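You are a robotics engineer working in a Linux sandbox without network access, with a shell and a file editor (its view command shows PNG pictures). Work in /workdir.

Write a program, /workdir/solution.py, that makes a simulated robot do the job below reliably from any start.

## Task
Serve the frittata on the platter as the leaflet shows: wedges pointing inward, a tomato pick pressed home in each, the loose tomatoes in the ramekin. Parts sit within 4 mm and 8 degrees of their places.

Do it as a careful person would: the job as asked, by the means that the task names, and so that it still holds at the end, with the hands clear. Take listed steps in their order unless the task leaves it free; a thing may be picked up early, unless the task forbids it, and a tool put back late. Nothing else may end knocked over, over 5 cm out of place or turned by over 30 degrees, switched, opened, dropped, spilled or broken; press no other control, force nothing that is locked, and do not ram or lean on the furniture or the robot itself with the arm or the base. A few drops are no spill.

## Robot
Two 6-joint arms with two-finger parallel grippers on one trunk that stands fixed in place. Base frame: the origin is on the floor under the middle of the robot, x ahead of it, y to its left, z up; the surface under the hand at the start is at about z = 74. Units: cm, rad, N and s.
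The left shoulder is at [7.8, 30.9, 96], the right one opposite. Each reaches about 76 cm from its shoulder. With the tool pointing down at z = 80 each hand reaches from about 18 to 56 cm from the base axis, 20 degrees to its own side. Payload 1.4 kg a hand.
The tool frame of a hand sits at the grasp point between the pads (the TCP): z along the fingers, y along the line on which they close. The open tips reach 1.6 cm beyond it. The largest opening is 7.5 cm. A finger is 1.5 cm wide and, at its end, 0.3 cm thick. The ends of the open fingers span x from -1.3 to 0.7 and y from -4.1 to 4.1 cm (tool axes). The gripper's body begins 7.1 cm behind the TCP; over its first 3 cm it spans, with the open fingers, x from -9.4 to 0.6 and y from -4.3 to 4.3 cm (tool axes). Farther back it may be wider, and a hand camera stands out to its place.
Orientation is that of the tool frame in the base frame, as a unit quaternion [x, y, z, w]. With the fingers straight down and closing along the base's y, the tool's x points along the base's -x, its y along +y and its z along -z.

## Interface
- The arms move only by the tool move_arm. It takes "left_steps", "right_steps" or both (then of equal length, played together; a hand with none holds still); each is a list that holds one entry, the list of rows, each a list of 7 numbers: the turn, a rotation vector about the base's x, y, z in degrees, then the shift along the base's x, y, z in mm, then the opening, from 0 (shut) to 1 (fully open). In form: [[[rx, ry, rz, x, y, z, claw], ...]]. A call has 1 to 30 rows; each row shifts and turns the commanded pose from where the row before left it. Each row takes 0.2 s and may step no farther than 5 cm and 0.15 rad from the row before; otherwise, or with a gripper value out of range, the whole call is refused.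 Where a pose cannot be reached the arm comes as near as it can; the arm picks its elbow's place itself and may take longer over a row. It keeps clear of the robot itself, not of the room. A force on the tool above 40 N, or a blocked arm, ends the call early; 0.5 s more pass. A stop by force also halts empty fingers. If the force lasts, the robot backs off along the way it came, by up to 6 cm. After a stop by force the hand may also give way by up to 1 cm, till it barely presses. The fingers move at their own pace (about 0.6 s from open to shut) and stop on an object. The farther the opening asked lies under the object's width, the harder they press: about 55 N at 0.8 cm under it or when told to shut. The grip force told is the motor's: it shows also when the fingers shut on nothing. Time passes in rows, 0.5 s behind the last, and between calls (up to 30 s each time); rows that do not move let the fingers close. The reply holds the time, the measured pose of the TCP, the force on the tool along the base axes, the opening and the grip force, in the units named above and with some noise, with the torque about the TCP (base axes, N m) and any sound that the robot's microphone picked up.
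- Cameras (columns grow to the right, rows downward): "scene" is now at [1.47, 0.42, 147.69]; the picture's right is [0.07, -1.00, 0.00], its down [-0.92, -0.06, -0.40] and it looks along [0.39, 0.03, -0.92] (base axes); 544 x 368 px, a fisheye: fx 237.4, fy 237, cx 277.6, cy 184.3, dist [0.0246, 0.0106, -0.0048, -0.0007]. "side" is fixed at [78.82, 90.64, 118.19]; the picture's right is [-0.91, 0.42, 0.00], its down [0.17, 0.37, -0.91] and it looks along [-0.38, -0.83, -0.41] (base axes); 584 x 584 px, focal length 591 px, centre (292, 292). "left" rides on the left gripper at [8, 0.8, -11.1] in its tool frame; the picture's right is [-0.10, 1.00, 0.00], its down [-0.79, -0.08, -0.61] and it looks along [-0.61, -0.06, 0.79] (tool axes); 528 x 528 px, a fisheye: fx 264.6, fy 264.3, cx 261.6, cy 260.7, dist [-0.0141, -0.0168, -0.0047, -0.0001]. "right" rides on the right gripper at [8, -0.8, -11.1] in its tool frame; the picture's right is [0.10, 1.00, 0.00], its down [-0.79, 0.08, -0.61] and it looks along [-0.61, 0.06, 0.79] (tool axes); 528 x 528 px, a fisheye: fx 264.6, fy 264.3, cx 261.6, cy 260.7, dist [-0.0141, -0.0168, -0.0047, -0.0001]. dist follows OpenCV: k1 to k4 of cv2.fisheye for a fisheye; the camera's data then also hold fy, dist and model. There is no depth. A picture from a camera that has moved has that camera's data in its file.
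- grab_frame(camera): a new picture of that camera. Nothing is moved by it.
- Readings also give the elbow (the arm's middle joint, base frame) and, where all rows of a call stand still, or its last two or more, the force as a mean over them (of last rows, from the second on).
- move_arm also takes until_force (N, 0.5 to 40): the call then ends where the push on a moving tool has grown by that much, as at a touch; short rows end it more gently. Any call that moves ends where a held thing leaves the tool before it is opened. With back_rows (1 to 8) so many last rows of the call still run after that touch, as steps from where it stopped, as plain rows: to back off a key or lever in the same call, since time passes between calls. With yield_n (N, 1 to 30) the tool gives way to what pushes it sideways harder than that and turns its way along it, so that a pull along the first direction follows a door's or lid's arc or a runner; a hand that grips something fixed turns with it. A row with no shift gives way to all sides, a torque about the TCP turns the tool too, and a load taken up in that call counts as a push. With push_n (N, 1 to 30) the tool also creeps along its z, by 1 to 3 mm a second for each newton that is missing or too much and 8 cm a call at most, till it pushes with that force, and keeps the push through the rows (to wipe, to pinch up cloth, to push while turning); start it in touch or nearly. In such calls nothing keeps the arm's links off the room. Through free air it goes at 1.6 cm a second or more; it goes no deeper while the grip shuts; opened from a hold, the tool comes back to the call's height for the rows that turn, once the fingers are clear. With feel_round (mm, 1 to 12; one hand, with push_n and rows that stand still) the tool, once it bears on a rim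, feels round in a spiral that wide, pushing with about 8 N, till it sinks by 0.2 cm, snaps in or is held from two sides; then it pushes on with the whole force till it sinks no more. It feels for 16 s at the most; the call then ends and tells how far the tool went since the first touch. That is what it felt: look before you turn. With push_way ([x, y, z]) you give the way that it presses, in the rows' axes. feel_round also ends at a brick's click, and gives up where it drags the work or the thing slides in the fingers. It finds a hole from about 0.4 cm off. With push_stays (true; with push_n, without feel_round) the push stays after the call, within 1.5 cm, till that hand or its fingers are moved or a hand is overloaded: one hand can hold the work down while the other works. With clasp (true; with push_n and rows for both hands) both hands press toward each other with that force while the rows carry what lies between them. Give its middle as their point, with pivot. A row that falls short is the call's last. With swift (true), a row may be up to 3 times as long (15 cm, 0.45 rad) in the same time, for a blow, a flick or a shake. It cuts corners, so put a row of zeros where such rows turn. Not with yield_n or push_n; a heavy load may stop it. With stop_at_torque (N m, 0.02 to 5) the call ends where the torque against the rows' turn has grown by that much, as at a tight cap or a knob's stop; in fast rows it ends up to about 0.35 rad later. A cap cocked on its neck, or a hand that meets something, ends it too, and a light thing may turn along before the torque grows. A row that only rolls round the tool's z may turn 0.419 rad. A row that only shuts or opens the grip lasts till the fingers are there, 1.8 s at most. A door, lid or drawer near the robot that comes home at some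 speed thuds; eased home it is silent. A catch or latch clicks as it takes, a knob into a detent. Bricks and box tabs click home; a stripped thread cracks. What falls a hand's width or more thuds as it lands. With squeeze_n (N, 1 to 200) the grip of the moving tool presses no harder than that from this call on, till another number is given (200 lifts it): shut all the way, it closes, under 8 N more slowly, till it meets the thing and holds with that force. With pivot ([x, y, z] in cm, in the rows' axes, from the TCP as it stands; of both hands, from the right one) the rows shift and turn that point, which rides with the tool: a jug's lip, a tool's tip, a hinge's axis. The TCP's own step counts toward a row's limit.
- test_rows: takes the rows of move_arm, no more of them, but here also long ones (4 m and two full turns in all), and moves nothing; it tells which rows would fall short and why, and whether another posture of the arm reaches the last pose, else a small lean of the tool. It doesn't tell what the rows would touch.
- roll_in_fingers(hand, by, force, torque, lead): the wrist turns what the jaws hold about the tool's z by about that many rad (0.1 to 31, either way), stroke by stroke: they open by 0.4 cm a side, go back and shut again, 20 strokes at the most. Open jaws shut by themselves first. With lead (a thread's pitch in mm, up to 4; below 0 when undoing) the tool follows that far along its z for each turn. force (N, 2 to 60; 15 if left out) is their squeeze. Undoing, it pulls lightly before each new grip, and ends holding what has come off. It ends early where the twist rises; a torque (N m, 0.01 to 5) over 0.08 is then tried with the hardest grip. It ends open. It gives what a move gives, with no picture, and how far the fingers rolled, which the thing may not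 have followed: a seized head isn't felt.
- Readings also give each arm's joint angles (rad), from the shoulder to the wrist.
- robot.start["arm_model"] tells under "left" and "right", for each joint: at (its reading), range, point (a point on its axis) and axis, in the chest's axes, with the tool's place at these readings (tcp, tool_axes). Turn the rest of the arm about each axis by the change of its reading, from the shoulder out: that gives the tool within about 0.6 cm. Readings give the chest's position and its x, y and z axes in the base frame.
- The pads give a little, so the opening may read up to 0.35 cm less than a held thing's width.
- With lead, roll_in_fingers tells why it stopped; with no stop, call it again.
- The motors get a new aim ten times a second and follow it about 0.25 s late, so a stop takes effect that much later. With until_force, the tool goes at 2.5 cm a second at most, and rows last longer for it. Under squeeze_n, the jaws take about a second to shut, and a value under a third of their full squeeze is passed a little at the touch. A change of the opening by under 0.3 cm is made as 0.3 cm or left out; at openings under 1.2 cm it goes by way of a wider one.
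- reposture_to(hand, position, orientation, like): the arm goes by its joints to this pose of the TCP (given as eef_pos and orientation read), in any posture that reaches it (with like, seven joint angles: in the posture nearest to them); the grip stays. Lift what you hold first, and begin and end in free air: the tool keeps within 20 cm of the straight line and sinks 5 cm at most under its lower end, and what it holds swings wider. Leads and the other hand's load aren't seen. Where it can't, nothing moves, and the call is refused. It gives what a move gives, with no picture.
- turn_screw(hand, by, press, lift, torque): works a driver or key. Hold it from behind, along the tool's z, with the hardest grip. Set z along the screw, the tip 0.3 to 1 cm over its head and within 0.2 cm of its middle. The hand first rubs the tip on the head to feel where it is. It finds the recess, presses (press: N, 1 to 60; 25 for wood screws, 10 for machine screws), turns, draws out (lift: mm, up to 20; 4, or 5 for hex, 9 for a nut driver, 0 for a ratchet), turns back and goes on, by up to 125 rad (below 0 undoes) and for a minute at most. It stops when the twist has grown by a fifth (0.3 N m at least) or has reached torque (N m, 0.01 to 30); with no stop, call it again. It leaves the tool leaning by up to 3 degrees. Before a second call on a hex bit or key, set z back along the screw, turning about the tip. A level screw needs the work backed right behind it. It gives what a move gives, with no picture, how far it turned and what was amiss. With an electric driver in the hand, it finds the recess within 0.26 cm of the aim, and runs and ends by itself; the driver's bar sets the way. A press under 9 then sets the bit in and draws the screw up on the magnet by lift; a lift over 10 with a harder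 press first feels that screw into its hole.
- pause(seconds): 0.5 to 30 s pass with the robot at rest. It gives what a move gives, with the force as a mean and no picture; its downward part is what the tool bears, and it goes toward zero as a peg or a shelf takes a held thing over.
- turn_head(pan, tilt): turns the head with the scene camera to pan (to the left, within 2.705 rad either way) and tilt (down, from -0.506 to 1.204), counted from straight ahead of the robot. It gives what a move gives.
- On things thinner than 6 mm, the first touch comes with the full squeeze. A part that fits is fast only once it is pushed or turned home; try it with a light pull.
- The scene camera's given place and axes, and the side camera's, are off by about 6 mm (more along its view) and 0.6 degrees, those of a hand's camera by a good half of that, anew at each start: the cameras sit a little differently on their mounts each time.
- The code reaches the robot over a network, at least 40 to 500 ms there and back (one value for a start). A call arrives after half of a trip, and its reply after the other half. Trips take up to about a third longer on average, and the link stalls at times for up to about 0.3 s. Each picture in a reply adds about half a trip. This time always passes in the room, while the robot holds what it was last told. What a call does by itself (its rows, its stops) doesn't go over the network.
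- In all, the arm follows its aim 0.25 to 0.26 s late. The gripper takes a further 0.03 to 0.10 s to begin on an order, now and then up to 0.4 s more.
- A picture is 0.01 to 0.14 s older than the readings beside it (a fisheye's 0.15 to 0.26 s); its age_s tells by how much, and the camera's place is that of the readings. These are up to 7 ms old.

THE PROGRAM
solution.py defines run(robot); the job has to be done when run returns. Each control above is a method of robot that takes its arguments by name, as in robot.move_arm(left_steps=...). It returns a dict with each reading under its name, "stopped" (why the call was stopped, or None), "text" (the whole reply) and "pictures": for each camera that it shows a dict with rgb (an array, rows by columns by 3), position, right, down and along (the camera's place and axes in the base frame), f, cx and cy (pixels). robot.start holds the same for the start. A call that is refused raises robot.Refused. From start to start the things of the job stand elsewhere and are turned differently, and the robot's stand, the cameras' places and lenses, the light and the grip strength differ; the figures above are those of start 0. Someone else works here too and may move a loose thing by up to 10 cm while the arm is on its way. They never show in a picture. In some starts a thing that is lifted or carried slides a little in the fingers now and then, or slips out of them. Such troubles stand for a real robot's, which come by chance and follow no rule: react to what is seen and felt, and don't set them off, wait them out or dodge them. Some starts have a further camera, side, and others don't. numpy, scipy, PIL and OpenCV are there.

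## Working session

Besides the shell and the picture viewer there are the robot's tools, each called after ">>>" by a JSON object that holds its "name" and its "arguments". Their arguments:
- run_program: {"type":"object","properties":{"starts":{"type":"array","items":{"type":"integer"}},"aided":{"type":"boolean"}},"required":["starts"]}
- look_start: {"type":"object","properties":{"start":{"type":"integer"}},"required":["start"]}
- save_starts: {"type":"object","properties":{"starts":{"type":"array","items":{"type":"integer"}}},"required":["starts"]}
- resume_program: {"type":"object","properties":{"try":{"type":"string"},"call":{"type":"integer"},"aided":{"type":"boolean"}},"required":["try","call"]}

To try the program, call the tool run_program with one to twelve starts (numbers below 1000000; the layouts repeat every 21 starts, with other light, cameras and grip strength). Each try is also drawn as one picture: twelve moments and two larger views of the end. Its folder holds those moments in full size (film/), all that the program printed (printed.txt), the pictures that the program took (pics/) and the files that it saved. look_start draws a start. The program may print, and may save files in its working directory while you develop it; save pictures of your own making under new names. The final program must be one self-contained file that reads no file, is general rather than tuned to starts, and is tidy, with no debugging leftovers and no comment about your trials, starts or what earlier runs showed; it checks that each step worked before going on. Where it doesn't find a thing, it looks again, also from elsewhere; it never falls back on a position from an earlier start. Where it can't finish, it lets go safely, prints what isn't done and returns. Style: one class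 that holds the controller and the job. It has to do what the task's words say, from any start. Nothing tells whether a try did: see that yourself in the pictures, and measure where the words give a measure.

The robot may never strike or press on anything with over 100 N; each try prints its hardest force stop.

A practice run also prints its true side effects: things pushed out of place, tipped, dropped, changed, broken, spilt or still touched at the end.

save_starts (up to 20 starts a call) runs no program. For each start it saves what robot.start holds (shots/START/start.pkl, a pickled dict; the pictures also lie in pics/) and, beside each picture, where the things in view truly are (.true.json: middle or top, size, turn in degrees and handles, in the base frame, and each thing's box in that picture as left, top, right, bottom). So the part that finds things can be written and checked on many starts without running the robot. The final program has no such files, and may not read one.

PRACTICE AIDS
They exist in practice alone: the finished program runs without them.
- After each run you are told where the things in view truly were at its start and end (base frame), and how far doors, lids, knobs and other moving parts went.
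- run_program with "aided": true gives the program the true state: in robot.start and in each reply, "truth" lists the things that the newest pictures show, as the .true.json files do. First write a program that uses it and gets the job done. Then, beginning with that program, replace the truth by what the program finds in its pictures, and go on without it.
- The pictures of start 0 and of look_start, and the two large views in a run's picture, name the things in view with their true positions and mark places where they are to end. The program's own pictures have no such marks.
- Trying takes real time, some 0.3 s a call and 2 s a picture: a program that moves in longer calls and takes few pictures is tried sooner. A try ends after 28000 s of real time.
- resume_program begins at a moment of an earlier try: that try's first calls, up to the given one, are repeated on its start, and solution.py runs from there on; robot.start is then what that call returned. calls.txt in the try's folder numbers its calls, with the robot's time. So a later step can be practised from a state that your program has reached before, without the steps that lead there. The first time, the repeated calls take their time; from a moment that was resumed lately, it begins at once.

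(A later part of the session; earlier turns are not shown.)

```bash
cd /workdir; cat src/e_motion.py src/f_look.py
```

```text
# ---------------------------------------------------------------- the controller and the job

HOME = {"left": pose(DOWNWARD, [28, 37, 97]), "right": pose(DOWNWARD, [28, -33, 97])}
# Postures of the survey: the TCP's place, then yaw, bank and tilt in degrees.
SURVEY = {
    "right": [(33, -33, 100, 15, -10, 35), (40, -9, 90, 15, 40, 45), (44, 2, 89, -25, -5, 40), (33, -22, 88, -40, 0, 0),
              (57, -27, 89, 0, -10, 30), (59, -31, 89, 5, -5, 20), (55, -11, 88, 75, 10, 40), (33, 1, 89, 70, -10, 15),
              (48, -33, 91, 70, -10, -25), (48, -22, 87, 110, 0, -20), (33, -34, 88, 50, -10, -15)],
    "left": [(37, 46, 92, 10, 5, 10), (42, 8, 88, 0, -15, 45), (42, 9, 89, 65, 0, -20), (38, 18, 87, 40, 0, -25),
             (57, 20, 90, -20, -35, 30), (54, 40, 98, 0, -5, 25), (49, 42, 93, -25, -20, 30), (30, 46, 92, 0, -30, 35),
             (41, 22, 89, -75, 40, 45), (54, 40, 90, -80, 15, -25), (48, -1, 95, -90, 20, 10)],
}
ORDER = ("ramekin", "tomato", "wedge", "pick")
PATIENCE = 14
MOST_STEPS = 120
GENTLY, SNUGLY, FIRMLY, NO_LIMIT = 3, 14, 21, 200
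# An order to close farther than this counts as one to shut, with the full squeeze.
LEAST_GAP = 0.17


def survey_poses(arm):
    return [pose(tool_rotation(*deg(row[3:])), row[:3]) for row in SURVEY[arm.name]]


class FrittataServer:
    """Drives both arms and does the job. A step that goes wrong raises RuntimeError and is tried anew."""

    def __init__(self, robot):
        self.robot, self.reply = robot, robot.start
        self.left, self.right = self.arms = [read_arm(robot.start, hand) for hand in HANDS]
        for arm in self.arms:
            arm.command = read_angles(arm, self.read_pose(arm))
            arm.seat = inverse(self.read_pose(arm)) @ camera_pose(robot.start["pictures"][arm.name])
            arm.rival = arm_spheres(self.other(arm), joint_angles(self.other(arm), HOME[self.other(arm).name]))
            arm.midlines = [0.0]
            arm.way, arm.claw, arm.load, arm.held, arm.grip = np.zeros(6), 1.0, None, None, 0.0
            arm.lag, arm.lag_doubt = np.r_[LAG_MEAN.ravel(), np.zeros(6)], np.diag(np.r_[LAG_SPREAD ** 2, np.diag(OFFSET_DOUBT)])
        self.take(robot.start)
        self.scene = Record(things=[], field=distance_field(unknown_heights()), lane=None)
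        self.platter, self.lost = None, []
        self.troubled, self.checked, self.failures, self.searches = False, False, Counter(), Counter()

    # ------------------------------------------------------------ readings and commands

    def read_pose(self, arm):
        return pose(Rotation.from_quat(self.reply[arm.name + "_orientation"]).as_matrix(), self.reply[arm.name + "_eef_pos"])

    def take(self, reply):
        self.reply = reply
        for arm in self.arms:
            arm.reading = read_angles(arm, self.read_pose(arm))
            arm.gap, arm.squeeze = reply[arm.name + "_finger_gap"], reply[arm.name + "_gripper_force"]

    def other(self, arm):
        return self.right if arm is self.left else self.left

    def send(self, arms, commands, **options):
        """Plays a list of commanded joint angles for each arm; tells whether all of it ran."""
        paths = [np.clip([arm.command, *path], np.maximum(arm.low, [-9, -9, 0.05, -9, -9, -9]) + 0.005,
                         arm.high - 0.005) for arm, path in zip(arms, commands)]
        coarse, times = [tool_pose(arm, path) for arm, path in zip(arms, paths)], [0]
        for i in range(len(paths[0]) - 1):
            twists = np.array([twist_to(poses[i], poses[i + 1]) for poses in coarse])
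            count = int(max(norm(twists[:, :3]).max() / 0.125, norm(twists[:, 3:]).max() / 4)) + 1
            times += list(i + np.arange(1, count + 1) / count)
        paths = [np.stack([np.interp(times, np.arange(len(path)), joint) for joint in path.T], -1) for path in paths]
        for first in range(0, len(times) - 1, 30):
            rows = {}
            for arm, path in zip(arms, paths):
                poses = tool_pose(arm, np.vstack([arm.command, path[first + 1:first + 31]]))
                rows[arm.name + "_steps"] = [[np.r_[np.degrees(step[:3]), 10 * step[3:], arm.claw].tolist()
                                              for step in map(twist_to, poses, poses[1:])]]
            self.take(self.robot.move_arm(**rows, **options))
            short = re.search(r"out of reach.*?row (\d+)", self.reply["text"])
            for arm, path in zip(arms, paths):
                arm.command = path[first:first + 31][int(short[1]) if short else -1]
                arm.lag_doubt[24:, 24:] += OFFSET_DOUBT * bool(short)
            if self.reply["stopped"]:
                self.take_stop()
            if self.reply["stopped"] or short:
                return False
        return True

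    def take_stop(self):
        """After a stop the robot counts its rows from where the hands are."""
        for arm in self.arms:
            arm.command, arm.lag[24:] = arm.reading, 0
            arm.lag_doubt[24:], arm.lag_doubt[:, 24:] = 0, 0
            arm.lag_doubt[24:, 24:] = OFFSET_DOUBT
            if arm.load and "(%s hand): the held thing left" % arm.name in self.reply["stopped"]:
                self.lose_load(arm)

    def follow(self, arms, paths, touching=False, **options):
        """Leads the arms through true joint angles, with commands that allow for their flaws and their friction.

        At the end the joints are eased, or else the next jolt would make them slip on.
        """
        commands, ways = [], []
        for arm, path in zip(arms, paths):
            at, way, steps = true_angles(arm), np.zeros(6), []
            for goal in path:
                moving = (np.abs(goal - at) > 0.002) | (way * (goal - at) > 0)
                way, at = np.where(moving, np.sign(goal - at), way), np.where(moving, goal, at)
                reading, flank = at, np.where(way, way, arm.way)
                for _ in range(2):
                    reading = reading + at - true_angles(arm, reading, flank)
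                steps.append(command_for(arm, reading, np.where(way, way, REST_DRIVE * flank)))
            commands.append(steps + steps[-1:] * 3 + [command_for(arm, reading, REST_DRIVE * flank)])
            ways.append(way)
        arrived = self.send(arms, commands, **options)
        for arm, way, steps in zip(arms, ways, commands):
            arm.way = np.where(way, way, arm.way)
            if arrived and not touching and way.any():
                self.learn_lag(arm, steps[-2], way)
        if not arrived:
            raise RuntimeError(self.reply["stopped"] or "a pose was out of reach")

    @staticmethod
    def learn_lag(arm, command, way):
        """A Kalman step on how far the joints that moved trail their command."""
        terms = lag_terms(arm, arm.reading, way)[way != 0]
        surprise = (command - arm.reading)[way != 0] * 1e3 - terms @ arm.lag
        arm.lag_doubt[24:, 24:] += np.diag([0.02] * 3 + [0.3] * 3)
        spread = terms @ arm.lag_doubt @ terms.T + 6 * np.eye(len(terms))
        if surprise @ np.linalg.solve(spread, surprise) > 60:
            # In a small step the hand has met something; in a large one the commanded pose is not what it was taken for.
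            if not way.all():
                return
            arm.lag_doubt[24:, 24:] += np.diag([20] * 3 + [50] * 3) ** 2
            spread = terms @ arm.lag_doubt @ terms.T + 6 * np.eye(len(terms))
        gain = arm.lag_doubt @ terms.T @ np.linalg.inv(spread)
        arm.lag += gain @ surprise
        arm.lag_doubt -= gain @ terms @ arm.lag_doubt

    def fingers(self, arm, gap, squeeze=NO_LIMIT):
        arm.claw = min(gap / FULL_GAP, 1.0)
        for _ in range(1 if gap else 2):
            self.send([arm], [[arm.command]], squeeze_n=squeeze)

    def close_on(self, arm, width):
        """Closes the fingers by position until they press lightly; tells whether they did so near this width.

        A mere limit on the squeeze can be passed at the touch, by enough to dent food.
        """
        margin, step = 0.2 + 0.2 * width, arm.gap - width + 0.03
        for _ in range(4):
            # The fingers go by whole millimetres, and by three more if that leaves them short of the order.
            self.fingers(arm, max(arm.gap - round(step, 1) + 0.02, LEAST_GAP))
            if arm.squeeze > 1.1 or arm.gap < width - margin:
                break
            step = 0.3
        return arm.squeeze > 1.1 and abs(arm.gap - width) < margin

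    def relax(self, arms):
        """Takes the push out of arms that were sent farther than they got."""
        self.send(arms, [[command_for(arm, arm.reading, REST_DRIVE * arm.way)] * 2 for arm in arms])

    # ------------------------------------------------------------ moves

    def swing(self, arm, *stations):
        """Goes through postures by the joints. What a picture told of the hand's own place holds only nearby."""
        if np.abs(stations[-1] - arm.reading).max() > 0.4:
            arm.slack = np.zeros(6)
        path, pace = [true_angles(arm)], 0.06 if arm.load else 0.09
        for station in stations:
            start = path[-1]
            path += [start + t * (station - start) for t in eased(int(4 + np.abs(station - start).max() / pace))]
        self.follow([arm], [path[1:]])

    def line(self, arm, goal, pace=1.2, **options):
        """Leads the tool straight to a pose."""
        start = true_pose(arm)
        twist = twist_to(start, goal)
        count = int(max(6, 2 + norm(twist[3:]) / pace, 2 + norm(twist[:3]) / 0.06))
        self.follow([arm], [joint_angles(arm, np.array([nudged(start, t * twist) for t in eased(count)]))], **options)

    def settle(self, arm, goal, tolerance=0.12, point=PAD, tries=4, **options):
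        """Brings a point of the tool to where it is in this pose, with less heed to its height."""
        for _ in range(tries):
            q = true_angles(arm)
            lack = norm((apply(goal, point) - apply(tool_pose(arm, q), point)) * [1, 1, 0.5])
            step = trim(arm, q, goal, point)
            if lack < tolerance or not step.any():
                return
            if lack > 0.6:
                self.line(arm, goal, **options)
            else:
                self.follow([arm], [q + np.outer(eased(6), step)], **options)

    def descend(self, arm, goal, height=1.6):
        self.settle(arm, backed(goal, height), 0.2, tries=2)
        self.settle(arm, goal)

    def rise(self, arm):
        self.line(arm, raised(arm, true_pose(arm), HOVER), touching=True)

    def hover(self, arm, goal):
        self.travel(arm, joint_angles(arm, raised(arm, goal, HOVER)))

    def travel(self, arm, goal, meeting=False):
        """Goes to a posture by a way that keeps clear of everything; the other arm makes way."""
        start, other = true_angles(arm), self.other(arm)
        stations = plan_way(self.scene, arm, start, goal, arm.gap if arm.load else arm.claw * FULL_GAP)
        between = apart(arm_spheres(arm, postures(start, stations)), arm_spheres(other, true_angles(other)))
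        if not meeting and (between.min() < min(7, between[0] - 0.5) or between[-1] < 10):
            self.park(other)
        self.swing(arm, *stations)

    def park(self, arm):
        if norm(pos(true_pose(arm)) - pos(HOME[arm.name])) > 3:
            self.travel(arm, joint_angles(arm, HOME[arm.name]), meeting=True)

    # ------------------------------------------------------------ looking

    def all(self, *kinds, home=None):
        return [thing for thing in self.scene.things if thing.kind in kinds and home in (None, thing.home)]

    def look(self, arm):
        view = make_view(self.robot.grab_frame(camera=arm.name)["pictures"][arm.name], arm, self.other(arm))
        arm.reading = view.reading
        return view

    def survey(self):
        """Looks over the whole table, finds the things, maps all else and calibrates the arms."""
        views, things = [], self.scene.things
        for arm in self.arms:
            if things:
                self.park(arm)
            self.swing(arm, joint_angles(arm, HOME[arm.name]))
        for shift in (0, 3, -3)[:1 if things else 3]:
            for arm in self.arms:
                for tool in survey_poses(arm):
                    self.swing(arm, joint_angles(arm, shifted(tool, [-abs(shift), shift, abs(shift)])))
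                    views.append(self.look(arm))
                self.swing(arm, joint_angles(arm, HOME[arm.name]))
                arm.table = table_colour([view for view in views if view.arm is arm])
            things[:] = still_there(views, things)
            make_out(views, things, self.arms)
            if not any(missing(things, kind) for kind in COUNTS):
                break
        for arm in self.arms:
            arm.flaw_mean, arm.flaw_hold = arm.flaws, 1e6 * np.diag(FLAW_SPREAD ** -2)
        if not self.all("platter"):
            raise RuntimeError("the platter was not found")
        self.platter, self.lost = self.all("platter")[0], []
        align_ribs(views, self.platter, but(things, self.platter))
        self.scene.field = distance_field(map_heights(views, things))
        return views

    def lose(self, thing):
        self.scene.things = but(self.scene.things, thing)
        self.lost.append(thing)

    def lose_load(self, arm):
        arm.load.pose = true_pose(arm) @ arm.held
        self.lost.append(arm.load)
        arm.load = None

    def seek(self, thing):
        """Looks for a lost thing around its last place, and then over the whole table."""
        point, views = np.r_[thing.pose[:2, 3], TABLE + 1], []
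        arm = min(self.arms, key=lambda arm: norm(point - arm.base))
        area = (norm(MAP - point) < 25) & (self.scene.field[..., 0] > 0)
        for count in range(5 if thing.kind != "platter" else 0):
            self.travel(arm, viewpoint(self.scene, arm, point, views, distances=(8, 12) if count < 3 else (14, 18)))
            views.append(self.look(arm))
            if count in (2, 4):
                for found in find_things(views, self.scene.things, area):
                    found.tries = thing.tries
                    self.scene.things.append(found)
                if not missing(self.scene.things, thing.kind):
                    return
        self.survey()

    def move_platter(self, frame):
        for thing in [thing for thing in self.scene.things if rides(self.platter, thing)]:
            thing.pose = frame @ inverse(self.platter.pose) @ thing.pose
        self.platter.pose = frame

    def observe(self, arm, focus=(), loose=(), reach=30, felt=False):
        """Takes a picture where the hand is, and fits what it holds, the things in focus and the hand's own place to it."""
        view = self.look(arm)
        if arm.load:
            arm.load.pose = view.tool @ arm.held
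        self.refit([view], focus, loose, [arm.load] if arm.load else [], reach, felt)
        arm.slack = view.slack
        if arm.load:
            self.refit_load(arm, view)
        return view

    def refit_load(self, arm, view):
        """Fits what the hand holds anew, since it may have slid in the fingers."""
        load = arm.load
        load.pose = view.tool @ arm.held
        tie(load, 0.08, 0.08, 0.15, 0.15)
        if load.kind in ("tomato", "pick"):
            # The outline of so small a thing tells too little of its distance, and of its lean toward the camera.
            sight, closing = unit(pos(load.pose) - pos(view.eye)), view.tool[:3, 1]
            load.hold[3:, 3:] += np.outer(sight, sight) / 0.04 ** 2
            load.hold[:3, :3] += np.outer(closing, closing) / 0.004 ** 2
        adjust([view], [load], (6, 3, 1.5), self.scene.things, reach=16)
        share = load.shown / len(outline(load.parts[0], UP * 99)[0])
        if share > 0.4 and load.match > 0.6:
            arm.held = inverse(view.tool) @ load.pose
            if share > 0.52 and load.kind != "ramekin":
                arm.midlines.append(off_midline(load, arm.held))
        arm.held = centred(arm, load, arm.held)
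        load.pose = view.tool @ arm.held

    def refit(self, views, focus=(), loose=(), others=(), reach=30, felt=False):
        """Fits the things in focus anew, of which the loose ones may be a little off; those around them are landmarks.

        A thing in focus that is not found counts as lost, unless the fingers have just felt it.
        """
        things, leeway = self.scene.things, 0.03 * len(views) ** 2
        near = [thing for thing in things if among(thing, focus) or any(
            norm(pos(thing.pose) - pos(view.tool)) < 14 + 1.5 * thing.parts[0].size for view in views)]
        before = [thing.pose for thing in near]
        for thing in loose:
            adjust(views, [hold_still(thing, True, leeway)], (5, 2.5), [*others, *but(things, thing)], reach)
        adjust(views, [hold_still(thing, among(thing, loose), leeway) for thing in near], (4, 2, 1.2), [*others, *but(things, *near)],
               arms=[arm for arm in self.arms if any(view.arm is arm for view in views)])
        kept = focus if len(views) > 1 else loose
        if among(self.platter, kept):
            align_ribs(views, self.platter, [*others, *but(things, self.platter)])
        after, gone = [thing.pose for thing in near], [thing for thing in focus if vanished(thing, things) and not felt]
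        for thing, frame in zip(near, before):
            thing.pose = frame
        for thing in gone:
            if reach < 30 or not among(thing, loose):
                return self.refit(views, focus, [*but(loose, thing), thing], others)
            self.lose(thing)
            raise RuntimeError("the %s is not where it was" % thing.kind)
        for thing, frame in sorted(zip(near, after), key=lambda pair: pair[0] is not self.platter):
            if among(thing, kept) and among(thing, focus) and clearly_seen(thing):
                if thing is self.platter:
                    self.move_platter(frame)
                thing.pose = frame

    def inspect(self, arm, thing, count=2):
        """Looks down on a thing from several sides and fits it anew; on the platter also all that is served there."""
        views = []
        for _ in range(count):
            self.travel(arm, viewpoint(self.scene, arm, pos(thing.pose), views))
            views.append(self.look(arm))
        served = [self.platter, *self.all("ramekin", "wedge", home=True)]
        self.refit(views, [thing, *served] if rim_gap(thing, pos(self.platter.pose)) < 0 else [thing], [thing])

    def sight_pick(self, arm):
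        """Fits the pick in a hand to the pictures of both hands, at whatever angle it is."""
        views, rivals = [self.look(arm), self.look(self.other(arm))], []
        for angle in tip_angle(arm.held), *deg([25, 45, 65, 90, 115]):
            for view in views:
                view.slack = np.zeros(6)
                view.tool, view.eye = mounted(view, view.arm.flaws)
            pick = make_thing("pick", views[0].tool @ pose(about(1, angle - tip_angle(arm.held)) @ rot(arm.held), pos(arm.held)))
            adjust(views, [tie(pick, 0.3, 0.3, 0.3, 0.3)], (5, 3, 1.5, 1.2), reach=10, arms=self.arms)
            rivals.append(Record(score=pick.shown * pick.match, held=inverse(views[0].tool) @ pick.pose, slack=views[1].slack))
        best = max(rivals, key=lambda rival: rival.score)
        if best.score < 20:
            raise RuntimeError("the pick is not seen in the hand")
        arm.held, self.other(arm).slack = best.held, best.slack
```

```bash
cd /workdir; cat src/g_handle.py
```

```text
    # ------------------------------------------------------------ handling things

    def take_up(self, grasp):
        """Looks at the thing from above its grasp, goes down, grips it and lifts it."""
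        arm, thing, planned = grasp.arm, grasp.thing, grasp.thing.pose
        arm.claw, thing.tries = grasp.gap / FULL_GAP, thing.tries + 1
        self.hover(arm, grasp.tool)
        self.observe(arm, [thing], [thing])
        tool = shifted(grasp.tool, pos(thing.pose) - pos(planned))
        if norm(twist_to(planned, thing.pose) * [5, 5, 5, 1, 1, 1]) > 1.2:
            self.inspect(arm, thing)
            raise RuntimeError("the %s has shifted" % thing.kind)
        self.descend(arm, tool)
        if norm(pos(true_pose(arm)) - pos(tool)) > 0.7 or not self.close_on(arm, grasp.width):
            self.fingers(arm, grasp.gap)
            self.rise(arm)
            self.lose(thing)
            raise RuntimeError("the grip on the %s failed" % thing.kind)
        if thing.kind in ("wedge", "ramekin"):
            # Under a limit on the squeeze, the fingers follow a taper that slides in them.
            self.fingers(arm, 0, SNUGLY if thing.kind == "wedge" else FIRMLY)
        self.observe(arm, [thing], [thing], 12, felt=True)
        arm.load, arm.held, arm.grip, thing.home = thing, centred(arm, thing, inverse(true_pose(arm)) @ thing.pose), arm.gap, False
        self.scene.things, thing.origin = but(self.scene.things, thing), thing.pose
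        self.rise(arm)

    def choose_release(self, arm, places):
        arm.load.pose = true_pose(arm) @ arm.held
        release = plan_release(self.scene, arm, places())
        if release is None:
            raise RuntimeError("the %s cannot be set down as it is held" % arm.load.kind)
        return release

    def set_down(self, arm, places, focus=()):
        """Sets what the hand holds on the best of the places, which a function lists, and looks where it came to lie."""
        thing, tips_over = arm.load, on_its_side(arm.load)
        for _ in range(3):
            release = self.choose_release(arm, places)
            if norm(twist_to(true_pose(arm), raised(arm, release.frame @ inverse(arm.held), HOVER)) * [6, 6, 6, 1, 1, 1]) < 2:
                break
            self.hover(arm, release.frame @ inverse(arm.held))
            self.observe(arm, focus)
        local = inverse(self.platter.pose) @ release.frame

        def goal(height):
            return raised(arm, self.platter.pose @ local @ inverse(arm.held), height)

        self.line(arm, goal(1.5))
        if focus:
            self.observe(arm, focus)
        self.settle(arm, goal(0.6), 0.15, pos(arm.held), 2)
        self.line(arm, goal(-0.1), touching=True)
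        self.settle(arm, goal(-0.1), 0.15, pos(arm.held), 3, touching=True)
        self.let_go(arm, release.gap)
        thing.pose = self.platter.pose @ local
        thing.pose = shifted(thing.pose, -fall(thing) * UP)
        if among(self.platter, focus):
            self.inspect(arm, thing)
        elif tips_over:
            self.lose(thing)
        else:
            self.observe(arm, [*focus, thing], [thing], 12)

    def let_go(self, arm, gap):
        arm.load.pose = true_pose(arm) @ arm.held
        self.scene.things.append(arm.load)
        arm.load = None
        self.fingers(arm, gap)
        self.rise(arm)

    def lay_aside(self, arm, user):
        """Lays what the hand holds where it is handy for the arm that is to use it and no lost thing can be, or else where it was."""
        arm.load.pose, arm.load.tries = true_pose(arm) @ arm.held, arm.load.tries - 1
        spare = spare_places(self.scene, arm, user, arm.load, 30)
        for thing in self.lost:
            spare.costs += 200 * (norm(pos(spare.frames) - pos(thing.pose)) < thing.parts[0].size + 15)
        self.set_down(arm, lambda: choice(np.vstack([spare.frames, [arm.load.origin]]), np.r_[spare.costs, 150]))

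    def shove(self, arm, wedge, push):
        arm.claw = 0.0
        self.hover(arm, push.start)
        self.observe(arm, [wedge], [wedge])
        self.descend(arm, push.start)
        self.line(arm, push.end, 0.4, touching=True)
        self.line(arm, shifted(true_pose(arm), 0.8 * unit(pos(push.start) - pos(push.end)) + 0.5 * UP), touching=True)
        self.rise(arm)
        wedge.pose = push.after
        self.lose(wedge)

    def slide_platter(self, goal):
        """Pinches the rim and draws the platter to a place."""
        way, planned = (goal - pos(self.platter.pose)) * [1, 1, 0], pos(self.platter.pose)
        pinches = [pinch for pinch in (plan_slide(self.scene, arm, self.platter, way) for arm in self.arms) if pinch]
        if not pinches:
            raise RuntimeError("the platter's rim cannot be reached")
        pinch = min(pinches, key=lambda pinch: pinch.cost)
        arm, pinch.arm.claw = pinch.arm, RIM_GAP / FULL_GAP
        self.hover(arm, pinch.tool)
        self.observe(arm, [self.platter], [self.platter])
        if norm(pos(self.platter.pose) - planned) > 1:
            raise RuntimeError("the platter has shifted")
        self.descend(arm, shifted(pinch.tool, pos(self.platter.pose) - planned - 0.15 * UP))
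        self.fingers(arm, 0, 30)
        start, frame, gone = true_pose(arm), self.platter.pose, 0.0
        try:
            for _ in range(int(norm(way) / 2.5) + 4):
                # Steps are added to the command, so that the soft joints keep the load that they have taken up.
                step = joint_angles(arm, shifted(start, min(gone + 2.5, norm(way)) * unit(way) - 0.2 * UP)) - true_angles(arm)
                if not 0.15 < arm.gap < 1.4 or not self.send([arm], [arm.command + np.outer(steady(10), step)]):
                    raise RuntimeError("the hand is not on the rim")
                gone = (apply(true_pose(arm), FINGERTIP) - apply(start, FINGERTIP)) @ unit(way)
                self.move_platter(shifted(frame, gone * unit(way)))
                if gone > norm(way) - 0.4:
                    break
        finally:
            self.relax([arm])
            self.fingers(arm, RIM_GAP)
            self.rise(arm)
            self.observe(arm, [self.platter], [self.platter])

    def pivot(self, arm):
        """While one hand holds a pick lightly by its tomato, a fingertip of the other swings its stick downward."""
        helper = self.other(arm)
        tool, rotation = plan_pivot(self.scene, arm, helper)
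        self.park(helper)
        self.travel(arm, joint_angles(arm, tool))

        def pegs(angles, backs):
            return joint_angles(helper, peg_poses(true_pose(arm), arm.held, rotation, angles, backs))

        helper.claw, aim = 0.0, TIP_ANGLE
        self.travel(helper, pegs(tip_angle(arm.held) + deg(30), 7)[0], meeting=True)
        self.sight_pick(arm)
        for _ in range(3):
            side = np.sign(tip_angle(arm.held) - TIP_ANGLE)
            first, last = tip_angle(arm.held) + side * deg(32), aim + side * deg(6)
            self.swing(helper, pegs(first, 2.5)[0])
            self.follow([helper], [np.vstack([pegs(first, [1.6, 0.8, 0.2]), pegs(first + eased(16) * (last - first), 0)])], touching=True)
            self.follow([helper], [pegs(last + side * deg(14), [0, 0, 1, 2.5, 4.5, 6, 7])], touching=True)
            self.fingers(arm, 0, FIRMLY)
            self.sight_pick(arm)
            if abs(tip_angle(arm.held) - TIP_ANGLE) < deg(10):
                return self.park(helper)
            aim -= np.clip(tip_angle(arm.held) - TIP_ANGLE, -0.25, 0.25)
            self.fingers(arm, 0, GENTLY)
        raise RuntimeError("the pick does not turn in the fingers")

    def press_home(self, arm):
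        """Pushes down at the tip of the held pick, harder and harder, until it is heard to snap in.

        The joints give way as far as the push loads them. The robot may stop the hand for that, but the push has acted by then.
        """
        rest, give = arm.command, jacobian(arm, arm.reading, apply(arm.held, PICK_TIP))[:3].T @ -UP / STIFFNESS
        for force in range(5, 36, 5):
            self.send([arm], [arm.command + np.outer([0.25, 0.5, 0.75, 1, 1, 1], rest + force * give - arm.command)])
            snapped = "snap" in self.reply["text"]
            if snapped or not arm.load:
                break
        self.relax([arm])
        if not snapped:
            raise RuntimeError("the pick did not go home")

    def enter_hole(self, arm, wedge):
        """Lowers the tip of the held pick into the hole.

        Where it stalls, it is tried a little nearer and farther. The hole's funnel draws the wedge toward
        a tip that is off, which tells where to aim.
        """
        def goal(height):
            upright = turn_between(rot(true_pose(arm)) @ arm.held[:3, 2], UP) @ rot(true_pose(arm))
            return placed(upright, pos(arm.held), apply(wedge.pose, PICK_SEAT) + height * UP + aim + offset * polar(heading(upright[:, 2])))

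        aim = np.zeros(3)
        for offset in (0, -0.2, 0.3, -0.5, 0.6, -0.2, 0.2):
            hole = apply(wedge.pose, HOLE)
            self.line(arm, goal(2.8), touching=True)
            self.observe(arm, [wedge], [wedge])
            aim = np.clip(aim + bool(offset) * (hole - apply(wedge.pose, HOLE)) * [1, 1, 0], -0.4, 0.4)
            self.settle(arm, goal(2.5), 0.1, apply(arm.held, PICK_TIP))
            self.line(arm, goal(0.7), 0.4, touching=True)
            if apply(true_pose(arm), pos(arm.held))[2] < apply(wedge.pose, PICK_SEAT)[2] + 1.3:
                return self.line(arm, goal(-0.1), touching=True)
            self.line(arm, shifted(true_pose(arm), 1.5 * UP), touching=True)
        raise RuntimeError("the pick missed the hole")

    def pierce(self, arm, wedge):
        """Leads the held pick into the hole of a wedge and presses it home."""
        release = self.choose_release(arm, lambda: pick_places(wedge, arm.held))
        self.hover(arm, shifted(release.frame @ inverse(arm.held), 1.5 * UP))
        self.observe(arm, [wedge], [wedge])
        self.enter_hole(arm, wedge)
        self.press_home(arm)
        wedge.pose = shifted(wedge.pose, (apply(true_pose(arm), pos(arm.held)) - apply(wedge.pose, PICK_SEAT)) * [1, 1, 0])
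        arm.load, wedge.parts, wedge.home = None, PIERCED_WEDGE, False
        self.true_up(arm, wedge)
        self.fingers(arm, release.gap)
        self.rise(arm)
        self.inspect(arm, wedge)

    def true_up(self, arm, wedge):
        """Drags a wedge to the middle of its slot by its pick, which the hand holds."""
        for _ in range(2):
            self.observe(arm, [wedge], [wedge], 12, felt=True)
            slot, held = nearest_slot(self.platter, wedge), inverse(true_pose(arm)) @ wedge.pose
            lack = twist_to(wedge.pose, slot) * [0, 0, 1, 1, 1, 0]
            if norm(lack * [0, 0, 2, 1, 1, 0]) < 0.18:
                return
            self.settle(arm, shifted(nudged(wedge.pose, lack), -0.15 * UP) @ inverse(held), 0.1, pos(held), 2, touching=True)
            wedge.pose = nudged(wedge.pose, twist_to(wedge.pose, true_pose(arm) @ held) * [0, 0, 1, 1, 1, 0])
```

```bash
cd /workdir; cat src/h_job.py src/z_run.py; cat dev/wrap_dev.py
```

```text
    # ------------------------------------------------------------ the job

    def best_grasp(self, arm, things, places, limit):
        """A good grasp on one of the things, the nearest first; `places` tells for each where it is to go."""
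        options = []
        for thing in things:
            grasp = plan_grasp(self.scene, arm, thing, places(thing), limit)
            if grasp:
                grasp.cost += 1.5 * thing.tries
                options.append(grasp)
                if grasp.cost < 1.5:
                    break
        return min(options, key=lambda grasp: grasp.cost, default=None)

    def fetch(self, arm, kind, places):
        """Takes up a thing of this kind; where none can be taken as it lies, makes one handier and returns nothing."""
        things = sorted(self.all(kind, home=False), key=lambda thing: norm(pos(thing.pose) - pos(self.platter.pose)))
        things = self.strays(kind)[:1] or things
        grasp = self.best_grasp(arm, [thing for thing in things if not on_its_side(thing)], lambda thing: places, 7)
        if grasp is None:
            return self.make_handy(arm, things)
        self.take_up(grasp)
        return grasp.thing

    def make_handy(self, user, things):
        """Moves one of the things to a free place near the arm that is to use it, or else gives one a push."""
        for wedge in filter(on_its_side, things):
            self.find_hole(user, wedge)
        options = []
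        for arm in (user, self.other(user)):
            if all(grasp.cost > 3 for grasp in options):
                options += filter(None, [self.best_grasp(arm, things, lambda thing: spare_places(self.scene, arm, user, thing), 20)])
        if options:
            grasp = min(options, key=lambda grasp: grasp.cost)
            self.take_up(grasp)
            return self.lay_aside(grasp.arm, user)
        for thing in things:
            push = plan_shove(self.scene, user, thing) if thing.kind == "wedge" else None
            if push:
                return self.shove(user, thing, push)
        self.lose(things[0])
        raise RuntimeError("no %s can be reached" % things[0].kind)

    def find_hole(self, arm, wedge):
        """Looks at both faces of a wedge on its side, and turns its model so that the face with the hole is its top."""
        flips, views = pose(about(0, FLIPS), np.zeros(3)), []
        for face in wedge.pose @ flips:
            self.travel(arm, viewpoint(self.scene, arm, apply(face, HOLE), (), unit(face[:3, 2] + 0.6 * UP), (4, 7)))
            views.append(self.look(arm))
        self.refit(views, [wedge], [wedge])
        depths = [hole_depth(views, face, but(self.scene.things, wedge)) for face in wedge.pose @ flips]
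        wedge.pose, wedge.hole_seen = wedge.pose @ flips[np.argmax(depths)], np.ptp(depths) > 0.15

    def clear(self, things):
        """Lays one of these things aside; tells whether there was any."""
        for thing in things:
            if thing.tries < 4:
                thing.tries += 1
                self.make_handy(self.left if thing.kind == "wedge" else self.right, [thing])
                return True
        return False

    def bring_platter(self, goal):
        """Takes one step toward having the platter at a place."""
        lane = np.linspace(pos(self.platter.pose), goal, 12)
        beside = [thing for thing in self.all(*ORDER) if not rides(self.platter, thing)]
        if not self.clear(thing for thing in beside if in_the_way(thing, lane)):
            self.slide_platter(goal)
            for thing in beside:
                if rim_gap(thing, lane) < 0.3:
                    self.lose(thing)

    def strays(self, *kinds):
        """The things of these kinds that lie on or against the platter, but not in their place."""
        return [thing for thing in self.all(*kinds, home=False) if rim_gap(thing, pos(self.platter.pose)) < 0.3]

    def serve(self, kind):
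        ahead, aside, _ = pos(self.platter.pose) - self.scene.lane[-1]
        if not -4 < ahead < 2.5 or abs(aside) > 3.5:
            self.bring_platter(self.scene.lane[-1])
        elif not self.clear(self.strays(*ORDER[ORDER.index(kind) + 1:])):
            getattr(self, "serve_" + kind)()

    def serve_ramekin(self):
        if self.fetch(self.right, "ramekin", ramekin_places(self.platter)):
            self.set_down(self.right, lambda: ramekin_places(self.platter), [self.platter])

    def serve_tomato(self):
        ramekin = self.all("ramekin", home=True)[0]
        if self.fetch(self.right, "tomato", None):
            self.set_down(self.right, lambda: tomato_places(self.right, self.platter, ramekin, self.all("tomato")), [ramekin])

    def serve_wedge(self):
        """Fills the slot in which a wedge lies amiss, or else the farthest empty one."""
        spots, strays = pos(slots(self.platter)), self.strays("wedge")[:1]
        costs = norm(spots - pos(strays[0].pose)) if strays else -norm(spots - self.left.base)
        for wedge in but(self.all("wedge"), *strays):
            costs[distance_to(wedge, spots) < 2.2] = np.inf

        def places():
            return choice(slots(self.platter)[[costs.argmin()]])

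        if np.isinf(costs.min()):
            self.make_handy(self.left, strays)
        elif self.fetch(self.left, "wedge", places()):
            self.set_down(self.left, places, [self.platter])

    def bare_wedges(self):
        return [wedge for wedge in self.all("wedge", home=True) if not pierced(wedge)]

    def serve_pick(self):
        arm = self.right
        wedge = max(self.bare_wedges(), key=lambda wedge: norm(pos(wedge.pose) - arm.base))
        if self.fetch(arm, "pick", None):
            self.pivot(arm)
            self.pierce(arm, wedge)

    def take_stock(self):
        """Marks what is in its place; a thing is set anew for less than would undo that mark."""
        for pick, wedge in itertools.product(self.all("pick"), self.all("wedge")):
            if norm(pos(pick.pose) - apply(wedge.pose, PICK_SEAT)) < 0.3:
                self.scene.things, wedge.parts = but(self.scene.things, pick), PIERCED_WEDGE
        for kind in ORDER:
            for thing in self.all(kind):
                thing.home = in_place(self.scene.things, self.platter, thing, 0.2 + 0.04 * thing.tries + 0.12 * thing.home)

    def search(self, kind):
        self.searches[kind] += 1
        self.survey()

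    def check(self):
        self.inspect(self.right, self.platter, 3)
        self.checked = True

    def next_step(self):
        """The name of the first thing that is still to be done and has not failed too often, and the method for it."""
        self.take_stock()
        ready = {"ramekin": True, "tomato": self.all("ramekin", home=True), "wedge": True, "pick": self.bare_wedges()}
        for kind in ORDER:
            if ready[kind] and self.failures[kind] < PATIENCE:
                if self.all(kind, home=False):
                    return kind, lambda: self.serve(kind)
                if missing(self.scene.things, kind) and self.searches[kind] < 2:
                    return kind, lambda: self.search(kind)
        return (None, None) if self.checked or self.failures["check"] >= PATIENCE else ("check", self.check)

    def recover(self):
        """Frees the hands after a step went wrong, and looks for whatever got lost."""
        for arm in self.arms:
            if arm.load and (arm.gap < 0.4 * arm.grip or arm.squeeze < 0.5):
                self.lose_load(arm)
            if not arm.load and arm.squeeze > 0.5 and arm.gap > 0.1:
                self.fingers(arm, arm.gap + 1.4)
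            if clearance(self.scene, arm, true_angles(arm)[None], arm.gap, load_points(arm))[0] < 1.5:
                self.rise(arm)
        for arm in self.arms:
            if arm.load:
                self.lay_aside(arm, arm)
        while self.lost:
            thing = self.lost.pop()
            if missing(self.scene.things, thing.kind):
                self.seek(thing)

    def step(self):
        """Does the next step; tells whether there was one."""
        name = "recovery"
        try:
            if self.failures[name] < PATIENCE and (self.troubled or self.lost):
                self.recover()
            self.troubled = False
            name, action = (None, None) if any(arm.load for arm in self.arms) else self.next_step()
            if name:
                self.checked = False
                action()
        except (RuntimeError, ValueError, self.robot.Refused) as trouble:
            print("trying again:", trouble)
            self.failures[name] += 1
            self.troubled = True
        return name is not None

    def begin(self):
        self.survey()
        self.scene.lane = np.linspace(pos(self.platter.pose), workplace(self.scene, self.arms, self.platter), 12)

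    def withdraw(self, arm):
        """Lowers and lets go of whatever the hand still holds, and takes the hand away."""
        try:
            if arm.load:
                height = apply(true_pose(arm), load_points(arm))[:, 2].min() - TABLE
                self.line(arm, shifted(true_pose(arm), -height * UP), touching=True)
                self.let_go(arm, arm.gap + 1.5)
            self.park(arm)
        except (RuntimeError, self.robot.Refused) as trouble:
            print("the %s hand is not clear: %s" % (arm.name, trouble))

    def report(self):
        served = Counter(thing.kind for thing in self.all(*ORDER, home=True))
        served["pick"] = sum(map(pierced, self.scene.things))
        undone = ["%s (%d of %d)" % (kind, COUNTS[kind] - served[kind], COUNTS[kind]) for kind in ORDER if served[kind] < COUNTS[kind]]
        print("not in place: " + ", ".join(undone) if undone else "the frittata is served")

    def do_job(self):
        try:
            self.begin()
            for _ in range(MOST_STEPS):
                if not self.step():
                    break
        except (RuntimeError, self.robot.Refused) as trouble:
            print("giving up:", trouble)
        for arm in self.arms:
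            self.withdraw(arm)
        self.report()


def run(robot):
    FrittataServer(robot).do_job()


import pickle, copy, os, json, time, glob, traceback, sys
np.set_printoptions(precision=2, suppress=True, linewidth=220)
DBG = None
def dbg(*a):
    print(*a, file=DBG, flush=True)
class Counting:
    def __init__(s, robot, n): s.r, s.n, s.start, s.Refused, s.truth, s.clock = robot, n, robot.start, robot.Refused, [], 0
    def __getattr__(s, name):
        f = getattr(s.r, name)
        def call(**k):
            r = f(**k); s.n += 1; s.clock = r.get("clock", s.clock)
            if r.get("truth"): s.truth = r["truth"]
            for ln in r["text"].split("\n"):
                if name != "grab_frame" and not ln.startswith(('clock', 'left_', 'right_', 'chest', 'head pan', 'left joints allow', 'right joints allow', 'stops so far')): dbg('   TEXT', s.n, ln[:200])
            return r
        return call
def yawd(T): return round(float(np.degrees(heading(T[:3, 0]))), 1)
class Dev(FrittataServer):
    def say(s, *a): dbg('[%d %.0fs]' % (s.robot.n, s.robot.clock), *a)
    def truth_of(s, t):
        m = [u for u in s.robot.truth if u['name'].split()[-1] == t.kind]
        if not m: return ''
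        u = min(m, key=lambda u: norm(np.array(u['centre']) - pos(t.pose)))
        return 'true %s %s/%s' % (u['centre'], u['yaw'], u['tilt'])
    def overlay(s, view, tag):
        k = 1.5; im = cv2.resize((255 * (view.rgb[..., ::-1] / 255.) ** .75).astype(np.uint8), None, fx=k, fy=k, interpolation=cv2.INTER_CUBIC)
        for t in s.scene.things + [a.load for a in s.arms if a.load]:
            for part in t.parts:
                P, _ = outline(part, apply(inverse(t.pose), pos(view.eye)))
                for p in project(view, apply(t.pose, P))[::2]: cv2.circle(im, tuple(np.int32((p.clip(-999, 2000) * k - .5) * 16)), 12, (255, 255, 0), -1, cv2.LINE_AA, 4)
        os.makedirs('ov', exist_ok=True); cv2.imwrite('ov/%04d_%s.jpg' % (s.robot.n, tag), im)
    def observe(s, arm, focus=(), loose=(), *a, **k):
        before = [t.pose for t in focus]; held = arm.held; s.seen = None
        state = copy.deepcopy(dict(arms=s.arms, things=s.scene.things, focus=focus, loose=loose, platter=s.platter))
        try: return super().observe(arm, focus, loose, *a, **k)
        finally:
            v = s.seen; s.overlay(v, arm.name[0])
            os.makedirs('obs', exist_ok=True); pickle.dump((state, arm.name, s.pic, s.robot.truth), open('obs/%04d.pkl' % s.robot.n, 'wb'))
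            s.say('  obs', arm.name[0], 'slack', v.slack * 1e3, *['| %s %s %s d%s m%.2f/%d %s' % (t.kind, pos(t.pose), yawd(t.pose), twist_to(b, t.pose) * [57, 57, 57, 1, 1, 1], t.match, t.due, s.truth_of(t)) for t, b in zip(focus, before)],
                  *(['| HELD %s at %s d%s m%.2f/%d b%.0f %s' % (pos(arm.held), pos(true_pose(arm) @ arm.held), twist_to(held, arm.held) * [57, 57, 57, 1, 1, 1], arm.load.match, arm.load.due, np.degrees(tip_angle(arm.held)), s.truth_of(arm.load))] if arm.load else []))
    def inspect(s, arm, thing, *a):
        b = thing.pose; s.views = []
        try: super().inspect(arm, thing, *a)
        finally:
            for i, v in enumerate(s.views): s.overlay(v, 'i%d' % i)
            L = inverse(s.platter.pose) @ thing.pose; k = (np.floor(heading(pos(L)) / SECTOR) + .5) * SECTOR
            s.say('  INSPECT', thing.kind, 'd', twist_to(b, thing.pose) * [57, 57, 57, 1, 1, 1], 'm%.2f/%d' % (thing.match, thing.due), 'local', pos(L) @ about(2, k) - [9.08, 0, 2.1] if thing.kind == 'wedge' else pos(L), '%.0f' % np.degrees(wrap(heading(L[:3, 0]) - k)), 'platter', pos(s.platter.pose), yawd(s.platter.pose), 'elev', [round(np.degrees(np.arcsin(unit(pos(v.eye) - pos(thing.pose))[2]))) for v in s.views]); s.views = []
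    def sight_pick(s, arm):
        b = arm.held; s.views = []; s.pics = []; state = copy.deepcopy(dict(arms=s.arms, things=s.scene.things))
        try: super().sight_pick(arm)
        finally:
            arm.load.pose = s.views[0].tool @ arm.held; v = s.views[1]; v.slack = v.arm.slack; v.tool, v.eye = mounted(v, v.arm.flaws)
            for i, v in enumerate(s.views): s.overlay(v, 's%d' % i)
            os.makedirs('two', exist_ok=True); pickle.dump((state, s.pics, s.robot.truth), open('two/%04d.pkl' % s.robot.n, 'wb'))
            s.say('  SIGHT', pos(arm.held), 'b%.0f->%.0f' % tuple(np.degrees([tip_angle(b), tip_angle(arm.held)])), 'y%.2f' % arm.held[1, 2], 'at', pos(arm.load.pose), 'tilt %.0f' % np.degrees(np.arccos(arm.load.pose[2, 2])), s.truth_of(arm.load), 'hs', v.slack * 1e3)
    def line(s, arm, goal, *a, **k):
        super().line(arm, goal, *a, **k)
        if arm.load and arm.load.kind == 'pick': s.say('  line lack', pos(goal @ arm.held) - pos(true_pose(arm) @ arm.held), s.reply[arm.name + '_ft_force'])
    def look(s, arm):
        s.pic = s.robot.grab_frame(camera=arm.name)["pictures"][arm.name]; s.pics = getattr(s, 'pics', [])[-4:] + [s.pic]; s.seen = make_view(s.pic, arm, s.other(arm)); arm.reading = s.seen.reading; s.views = getattr(s, 'views', [])[-4:] + [s.seen]; return s.seen
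    def follow(s, arms, paths, touching=False, **k):
        pre = [dict(hand=a.name, n=s.robot.n, q0=a.reading, c0=a.command, w0=a.way, t0=true_angles(a), goal=np.array(p)[-1], rows=len(p), touching=touching) for a, p in zip(arms, paths)]
        try: super().follow(arms, paths, touching, **k)
        finally:
            with open('follow.pkl', 'ab') as f:
                for a, d in zip(arms, pre): pickle.dump(dict(d, q1=a.reading, c1=a.command, w1=a.way, t1=true_angles(a), F=s.reply[a.name + '_ft_force'], loads=joint_loads(a, a.reading)), f)
    def send(s, arms, commands, **k):
        r = super().send(arms, commands, **k)
        if getattr(s, 'pressing', 0): a = arms[0]; s.say('  press', s.reply[a.name + '_ft_force'], apply(true_pose(a), pos(a.held)))
        if getattr(s, 'verbose', 0):
            a = arms[0]; J = jacobian(a, a.reading, FINGERTIP); dq = a.command - a.reading
            s.say('   send', a.name[0], apply(true_pose(a), FINGERTIP), 'dq', dq * 1e3, 'F', np.linalg.lstsq(J[:3].T, dq * STIFFNESS, rcond=None)[0], s.reply[a.name + '_ft_force'], a.gap)
        return r
    def settle(s, arm, goal, *a, **k):
        n = s.robot.n; super().settle(arm, goal, *a, **k); p = a[1] if len(a) > 1 else PAD; s.say('  settle', arm.name[0], s.robot.n - n, apply(goal, p) - apply(true_pose(arm), p))
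    def fingers(s, arm, gap, *a):
        super().fingers(arm, gap, *a); s.say('  fingers %.2f' % gap, *a, (arm.gap, arm.squeeze))
    def find_hole(s, arm, wedge):
        s.views = []
        try: super().find_hole(arm, wedge)
        finally:
            for i, v in enumerate(s.views): s.overlay(v, 'h%d' % i)
            s.say('  HOLE', [hole_depth(s.views, wedge.pose @ pose(about(0, a), np.zeros(3)), but(s.scene.things, wedge)) for a in FLIPS], wedge.hole_seen, wedge.pose[:3, 2], 'm%.2f' % wedge.match)
    def press_home(s, arm):
        s.pressing = True
        try: super().press_home(arm)
        finally: s.pressing = False
    def take_up(s, g):
        R = rot(g.tool) @ DOWNWARD; bank = np.arcsin(R[2, 1]); yaw = heading(R[:, 1]) - np.pi / 2; m = (about(2, yaw) @ about(0, bank)).T @ R
        s.say('TAKE', g.arm.name, g.thing.kind, pos(g.thing.pose), 'gap %.1f cost %.1f' % (g.gap, g.cost), 'ybt', np.degrees([wrap(yaw), bank, np.arctan2(m[2, 0], m[0, 0])]).round(), 'at', apply(inverse(g.thing.pose) @ g.tool, PAD)); super().take_up(g)
    def choose_release(s, arm, places):
        r = super().choose_release(arm, places); s.say('  release', pos(r.frame), yawd(r.frame), 'gap %.1f cost %.1f' % (r.gap, r.cost)); return r
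    def tr(s, tag=''):
        s.robot.grab_frame(camera='scene'); T = s.robot.truth; p = [u for u in T if 'platter' in u['name']][0]; a = np.radians(p['yaw'] + 90); out = []
        for u in T:
            d = np.array(u['centre']) - p['centre']
            if 'wedge' in u['name'] and norm(d[:2]) < 13:
                k = int(np.floor((heading(d) - a) / SECTOR)) % 6; mid = (k + .5) * SECTOR + a; out.append((k, *((d @ about(2, mid))[:2] - [9.08, 0]).round(1).tolist(), round(np.degrees(wrap(np.radians(u['yaw']) - mid)))))
        s.say('TR', tag, p['centre'], p['yaw'], sorted(out))
    def save(s):
        for a in s.arms: a.seen = None
        d = {k: v for k, v in vars(s).items() if k not in ('robot', 'seen', 'pic', 'reply', 'views', 'pics')}; d['scene'] = Record(things=s.scene.things, field=None, lane=s.scene.lane); d['reply'] = {k: v for k, v in s.reply.items() if k != 'pictures'}
        if getattr(s, 'field_id', None) != id(s.scene.field):
            s.field_id = id(s.scene.field); s.field_file = d['field_file'] = os.path.abspath('field%d.npy' % s.robot.n); np.save(s.field_file, s.scene.field.astype(np.float16))
        os.makedirs('ck', exist_ok=True); pickle.dump((s.robot.n, d), open('ck/%04d.pkl' % s.robot.n, 'wb'))
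for name in ('pivot', 'pierce', 'true_up', 'slide_platter', 'shove', 'seek', 'survey', 'recover', 'lay_aside', 'set_down', 'park'):
    def make(name):
        def f(s, *a, **k):
            s.say(name.upper()); return getattr(FrittataServer, name)(s, *a, **k)
        return f
    setattr(Dev, name, make(name))
def run(robot):
    global DBG
    DBG = open('dbg.txt', 'w'); cfg = json.load(open('/workdir/dev/cfg.json')); t0 = time.time()
    if robot.start['clock'] > 0.5:
        n, d = pickle.load(open(cfg['resume'], 'rb')); s = Dev.__new__(Dev); vars(s).update(d); s.robot = Counting(robot, n)
        s.checked = False; s.searches = getattr(s, 'searches', Counter())
        s.scene.field = np.load(s.field_file).astype(np.float32); s.field_id = id(s.scene.field)
        for t in s.scene.things: t.parts = PIERCED_WEDGE if pierced(t) else SHAPES[t.kind]
        for t in s.scene.things: t.hole_seen = False
        for a in s.arms: a.midlines = getattr(a, 'midlines', [0.0])
        for a in s.arms: a.rival = arm_spheres(s.other(a), joint_angles(s.other(a), HOME[s.other(a).name]))
        if n == 48: s.scene.lane = np.linspace(pos(s.platter.pose), workplace(s.scene, s.arms, s.platter), 12)
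    else:
        s = Dev(Counting(robot, 0)); s.begin(); s.say('found', {k: len(s.all(k)) for k in COUNTS}, pos(s.platter.pose), yawd(s.platter.pose), s.scene.lane[-1])
    import builtins; old = builtins.print
    def both(*a, **k):
        if 'file' not in k: s.say('PRINT', *a)
        old(*a, **k)
    globals()['print'] = both
    try:
        if cfg.get('script'): exec(open(cfg["script"]).read(), dict(globals(), s=s))
        else:
            for i in range(cfg.get('steps', 200)):
                s.save(); s.say('STEP', i, {k: len(s.all(k, home=True)) for k in ORDER}, sum(map(pierced, s.scene.things)), 'real %.0f' % (time.time() - t0))
                if not s.step(): break
                if sum(s.failures.values()) > cfg.get('fails', 99): break
            s.save(); [s.withdraw(a) for a in s.arms]; s.report(); s.tr('end')
        s.save()
    except Exception:
        dbg(traceback.format_exc()); old(traceback.format_exc()[-700:])
    old('calls', s.robot.n, [len(s.all(k, home=True)) for k in ORDER[:3]], sum(map(pierced, s.scene.things)), 'real %.0f' % (time.time() - t0))
```

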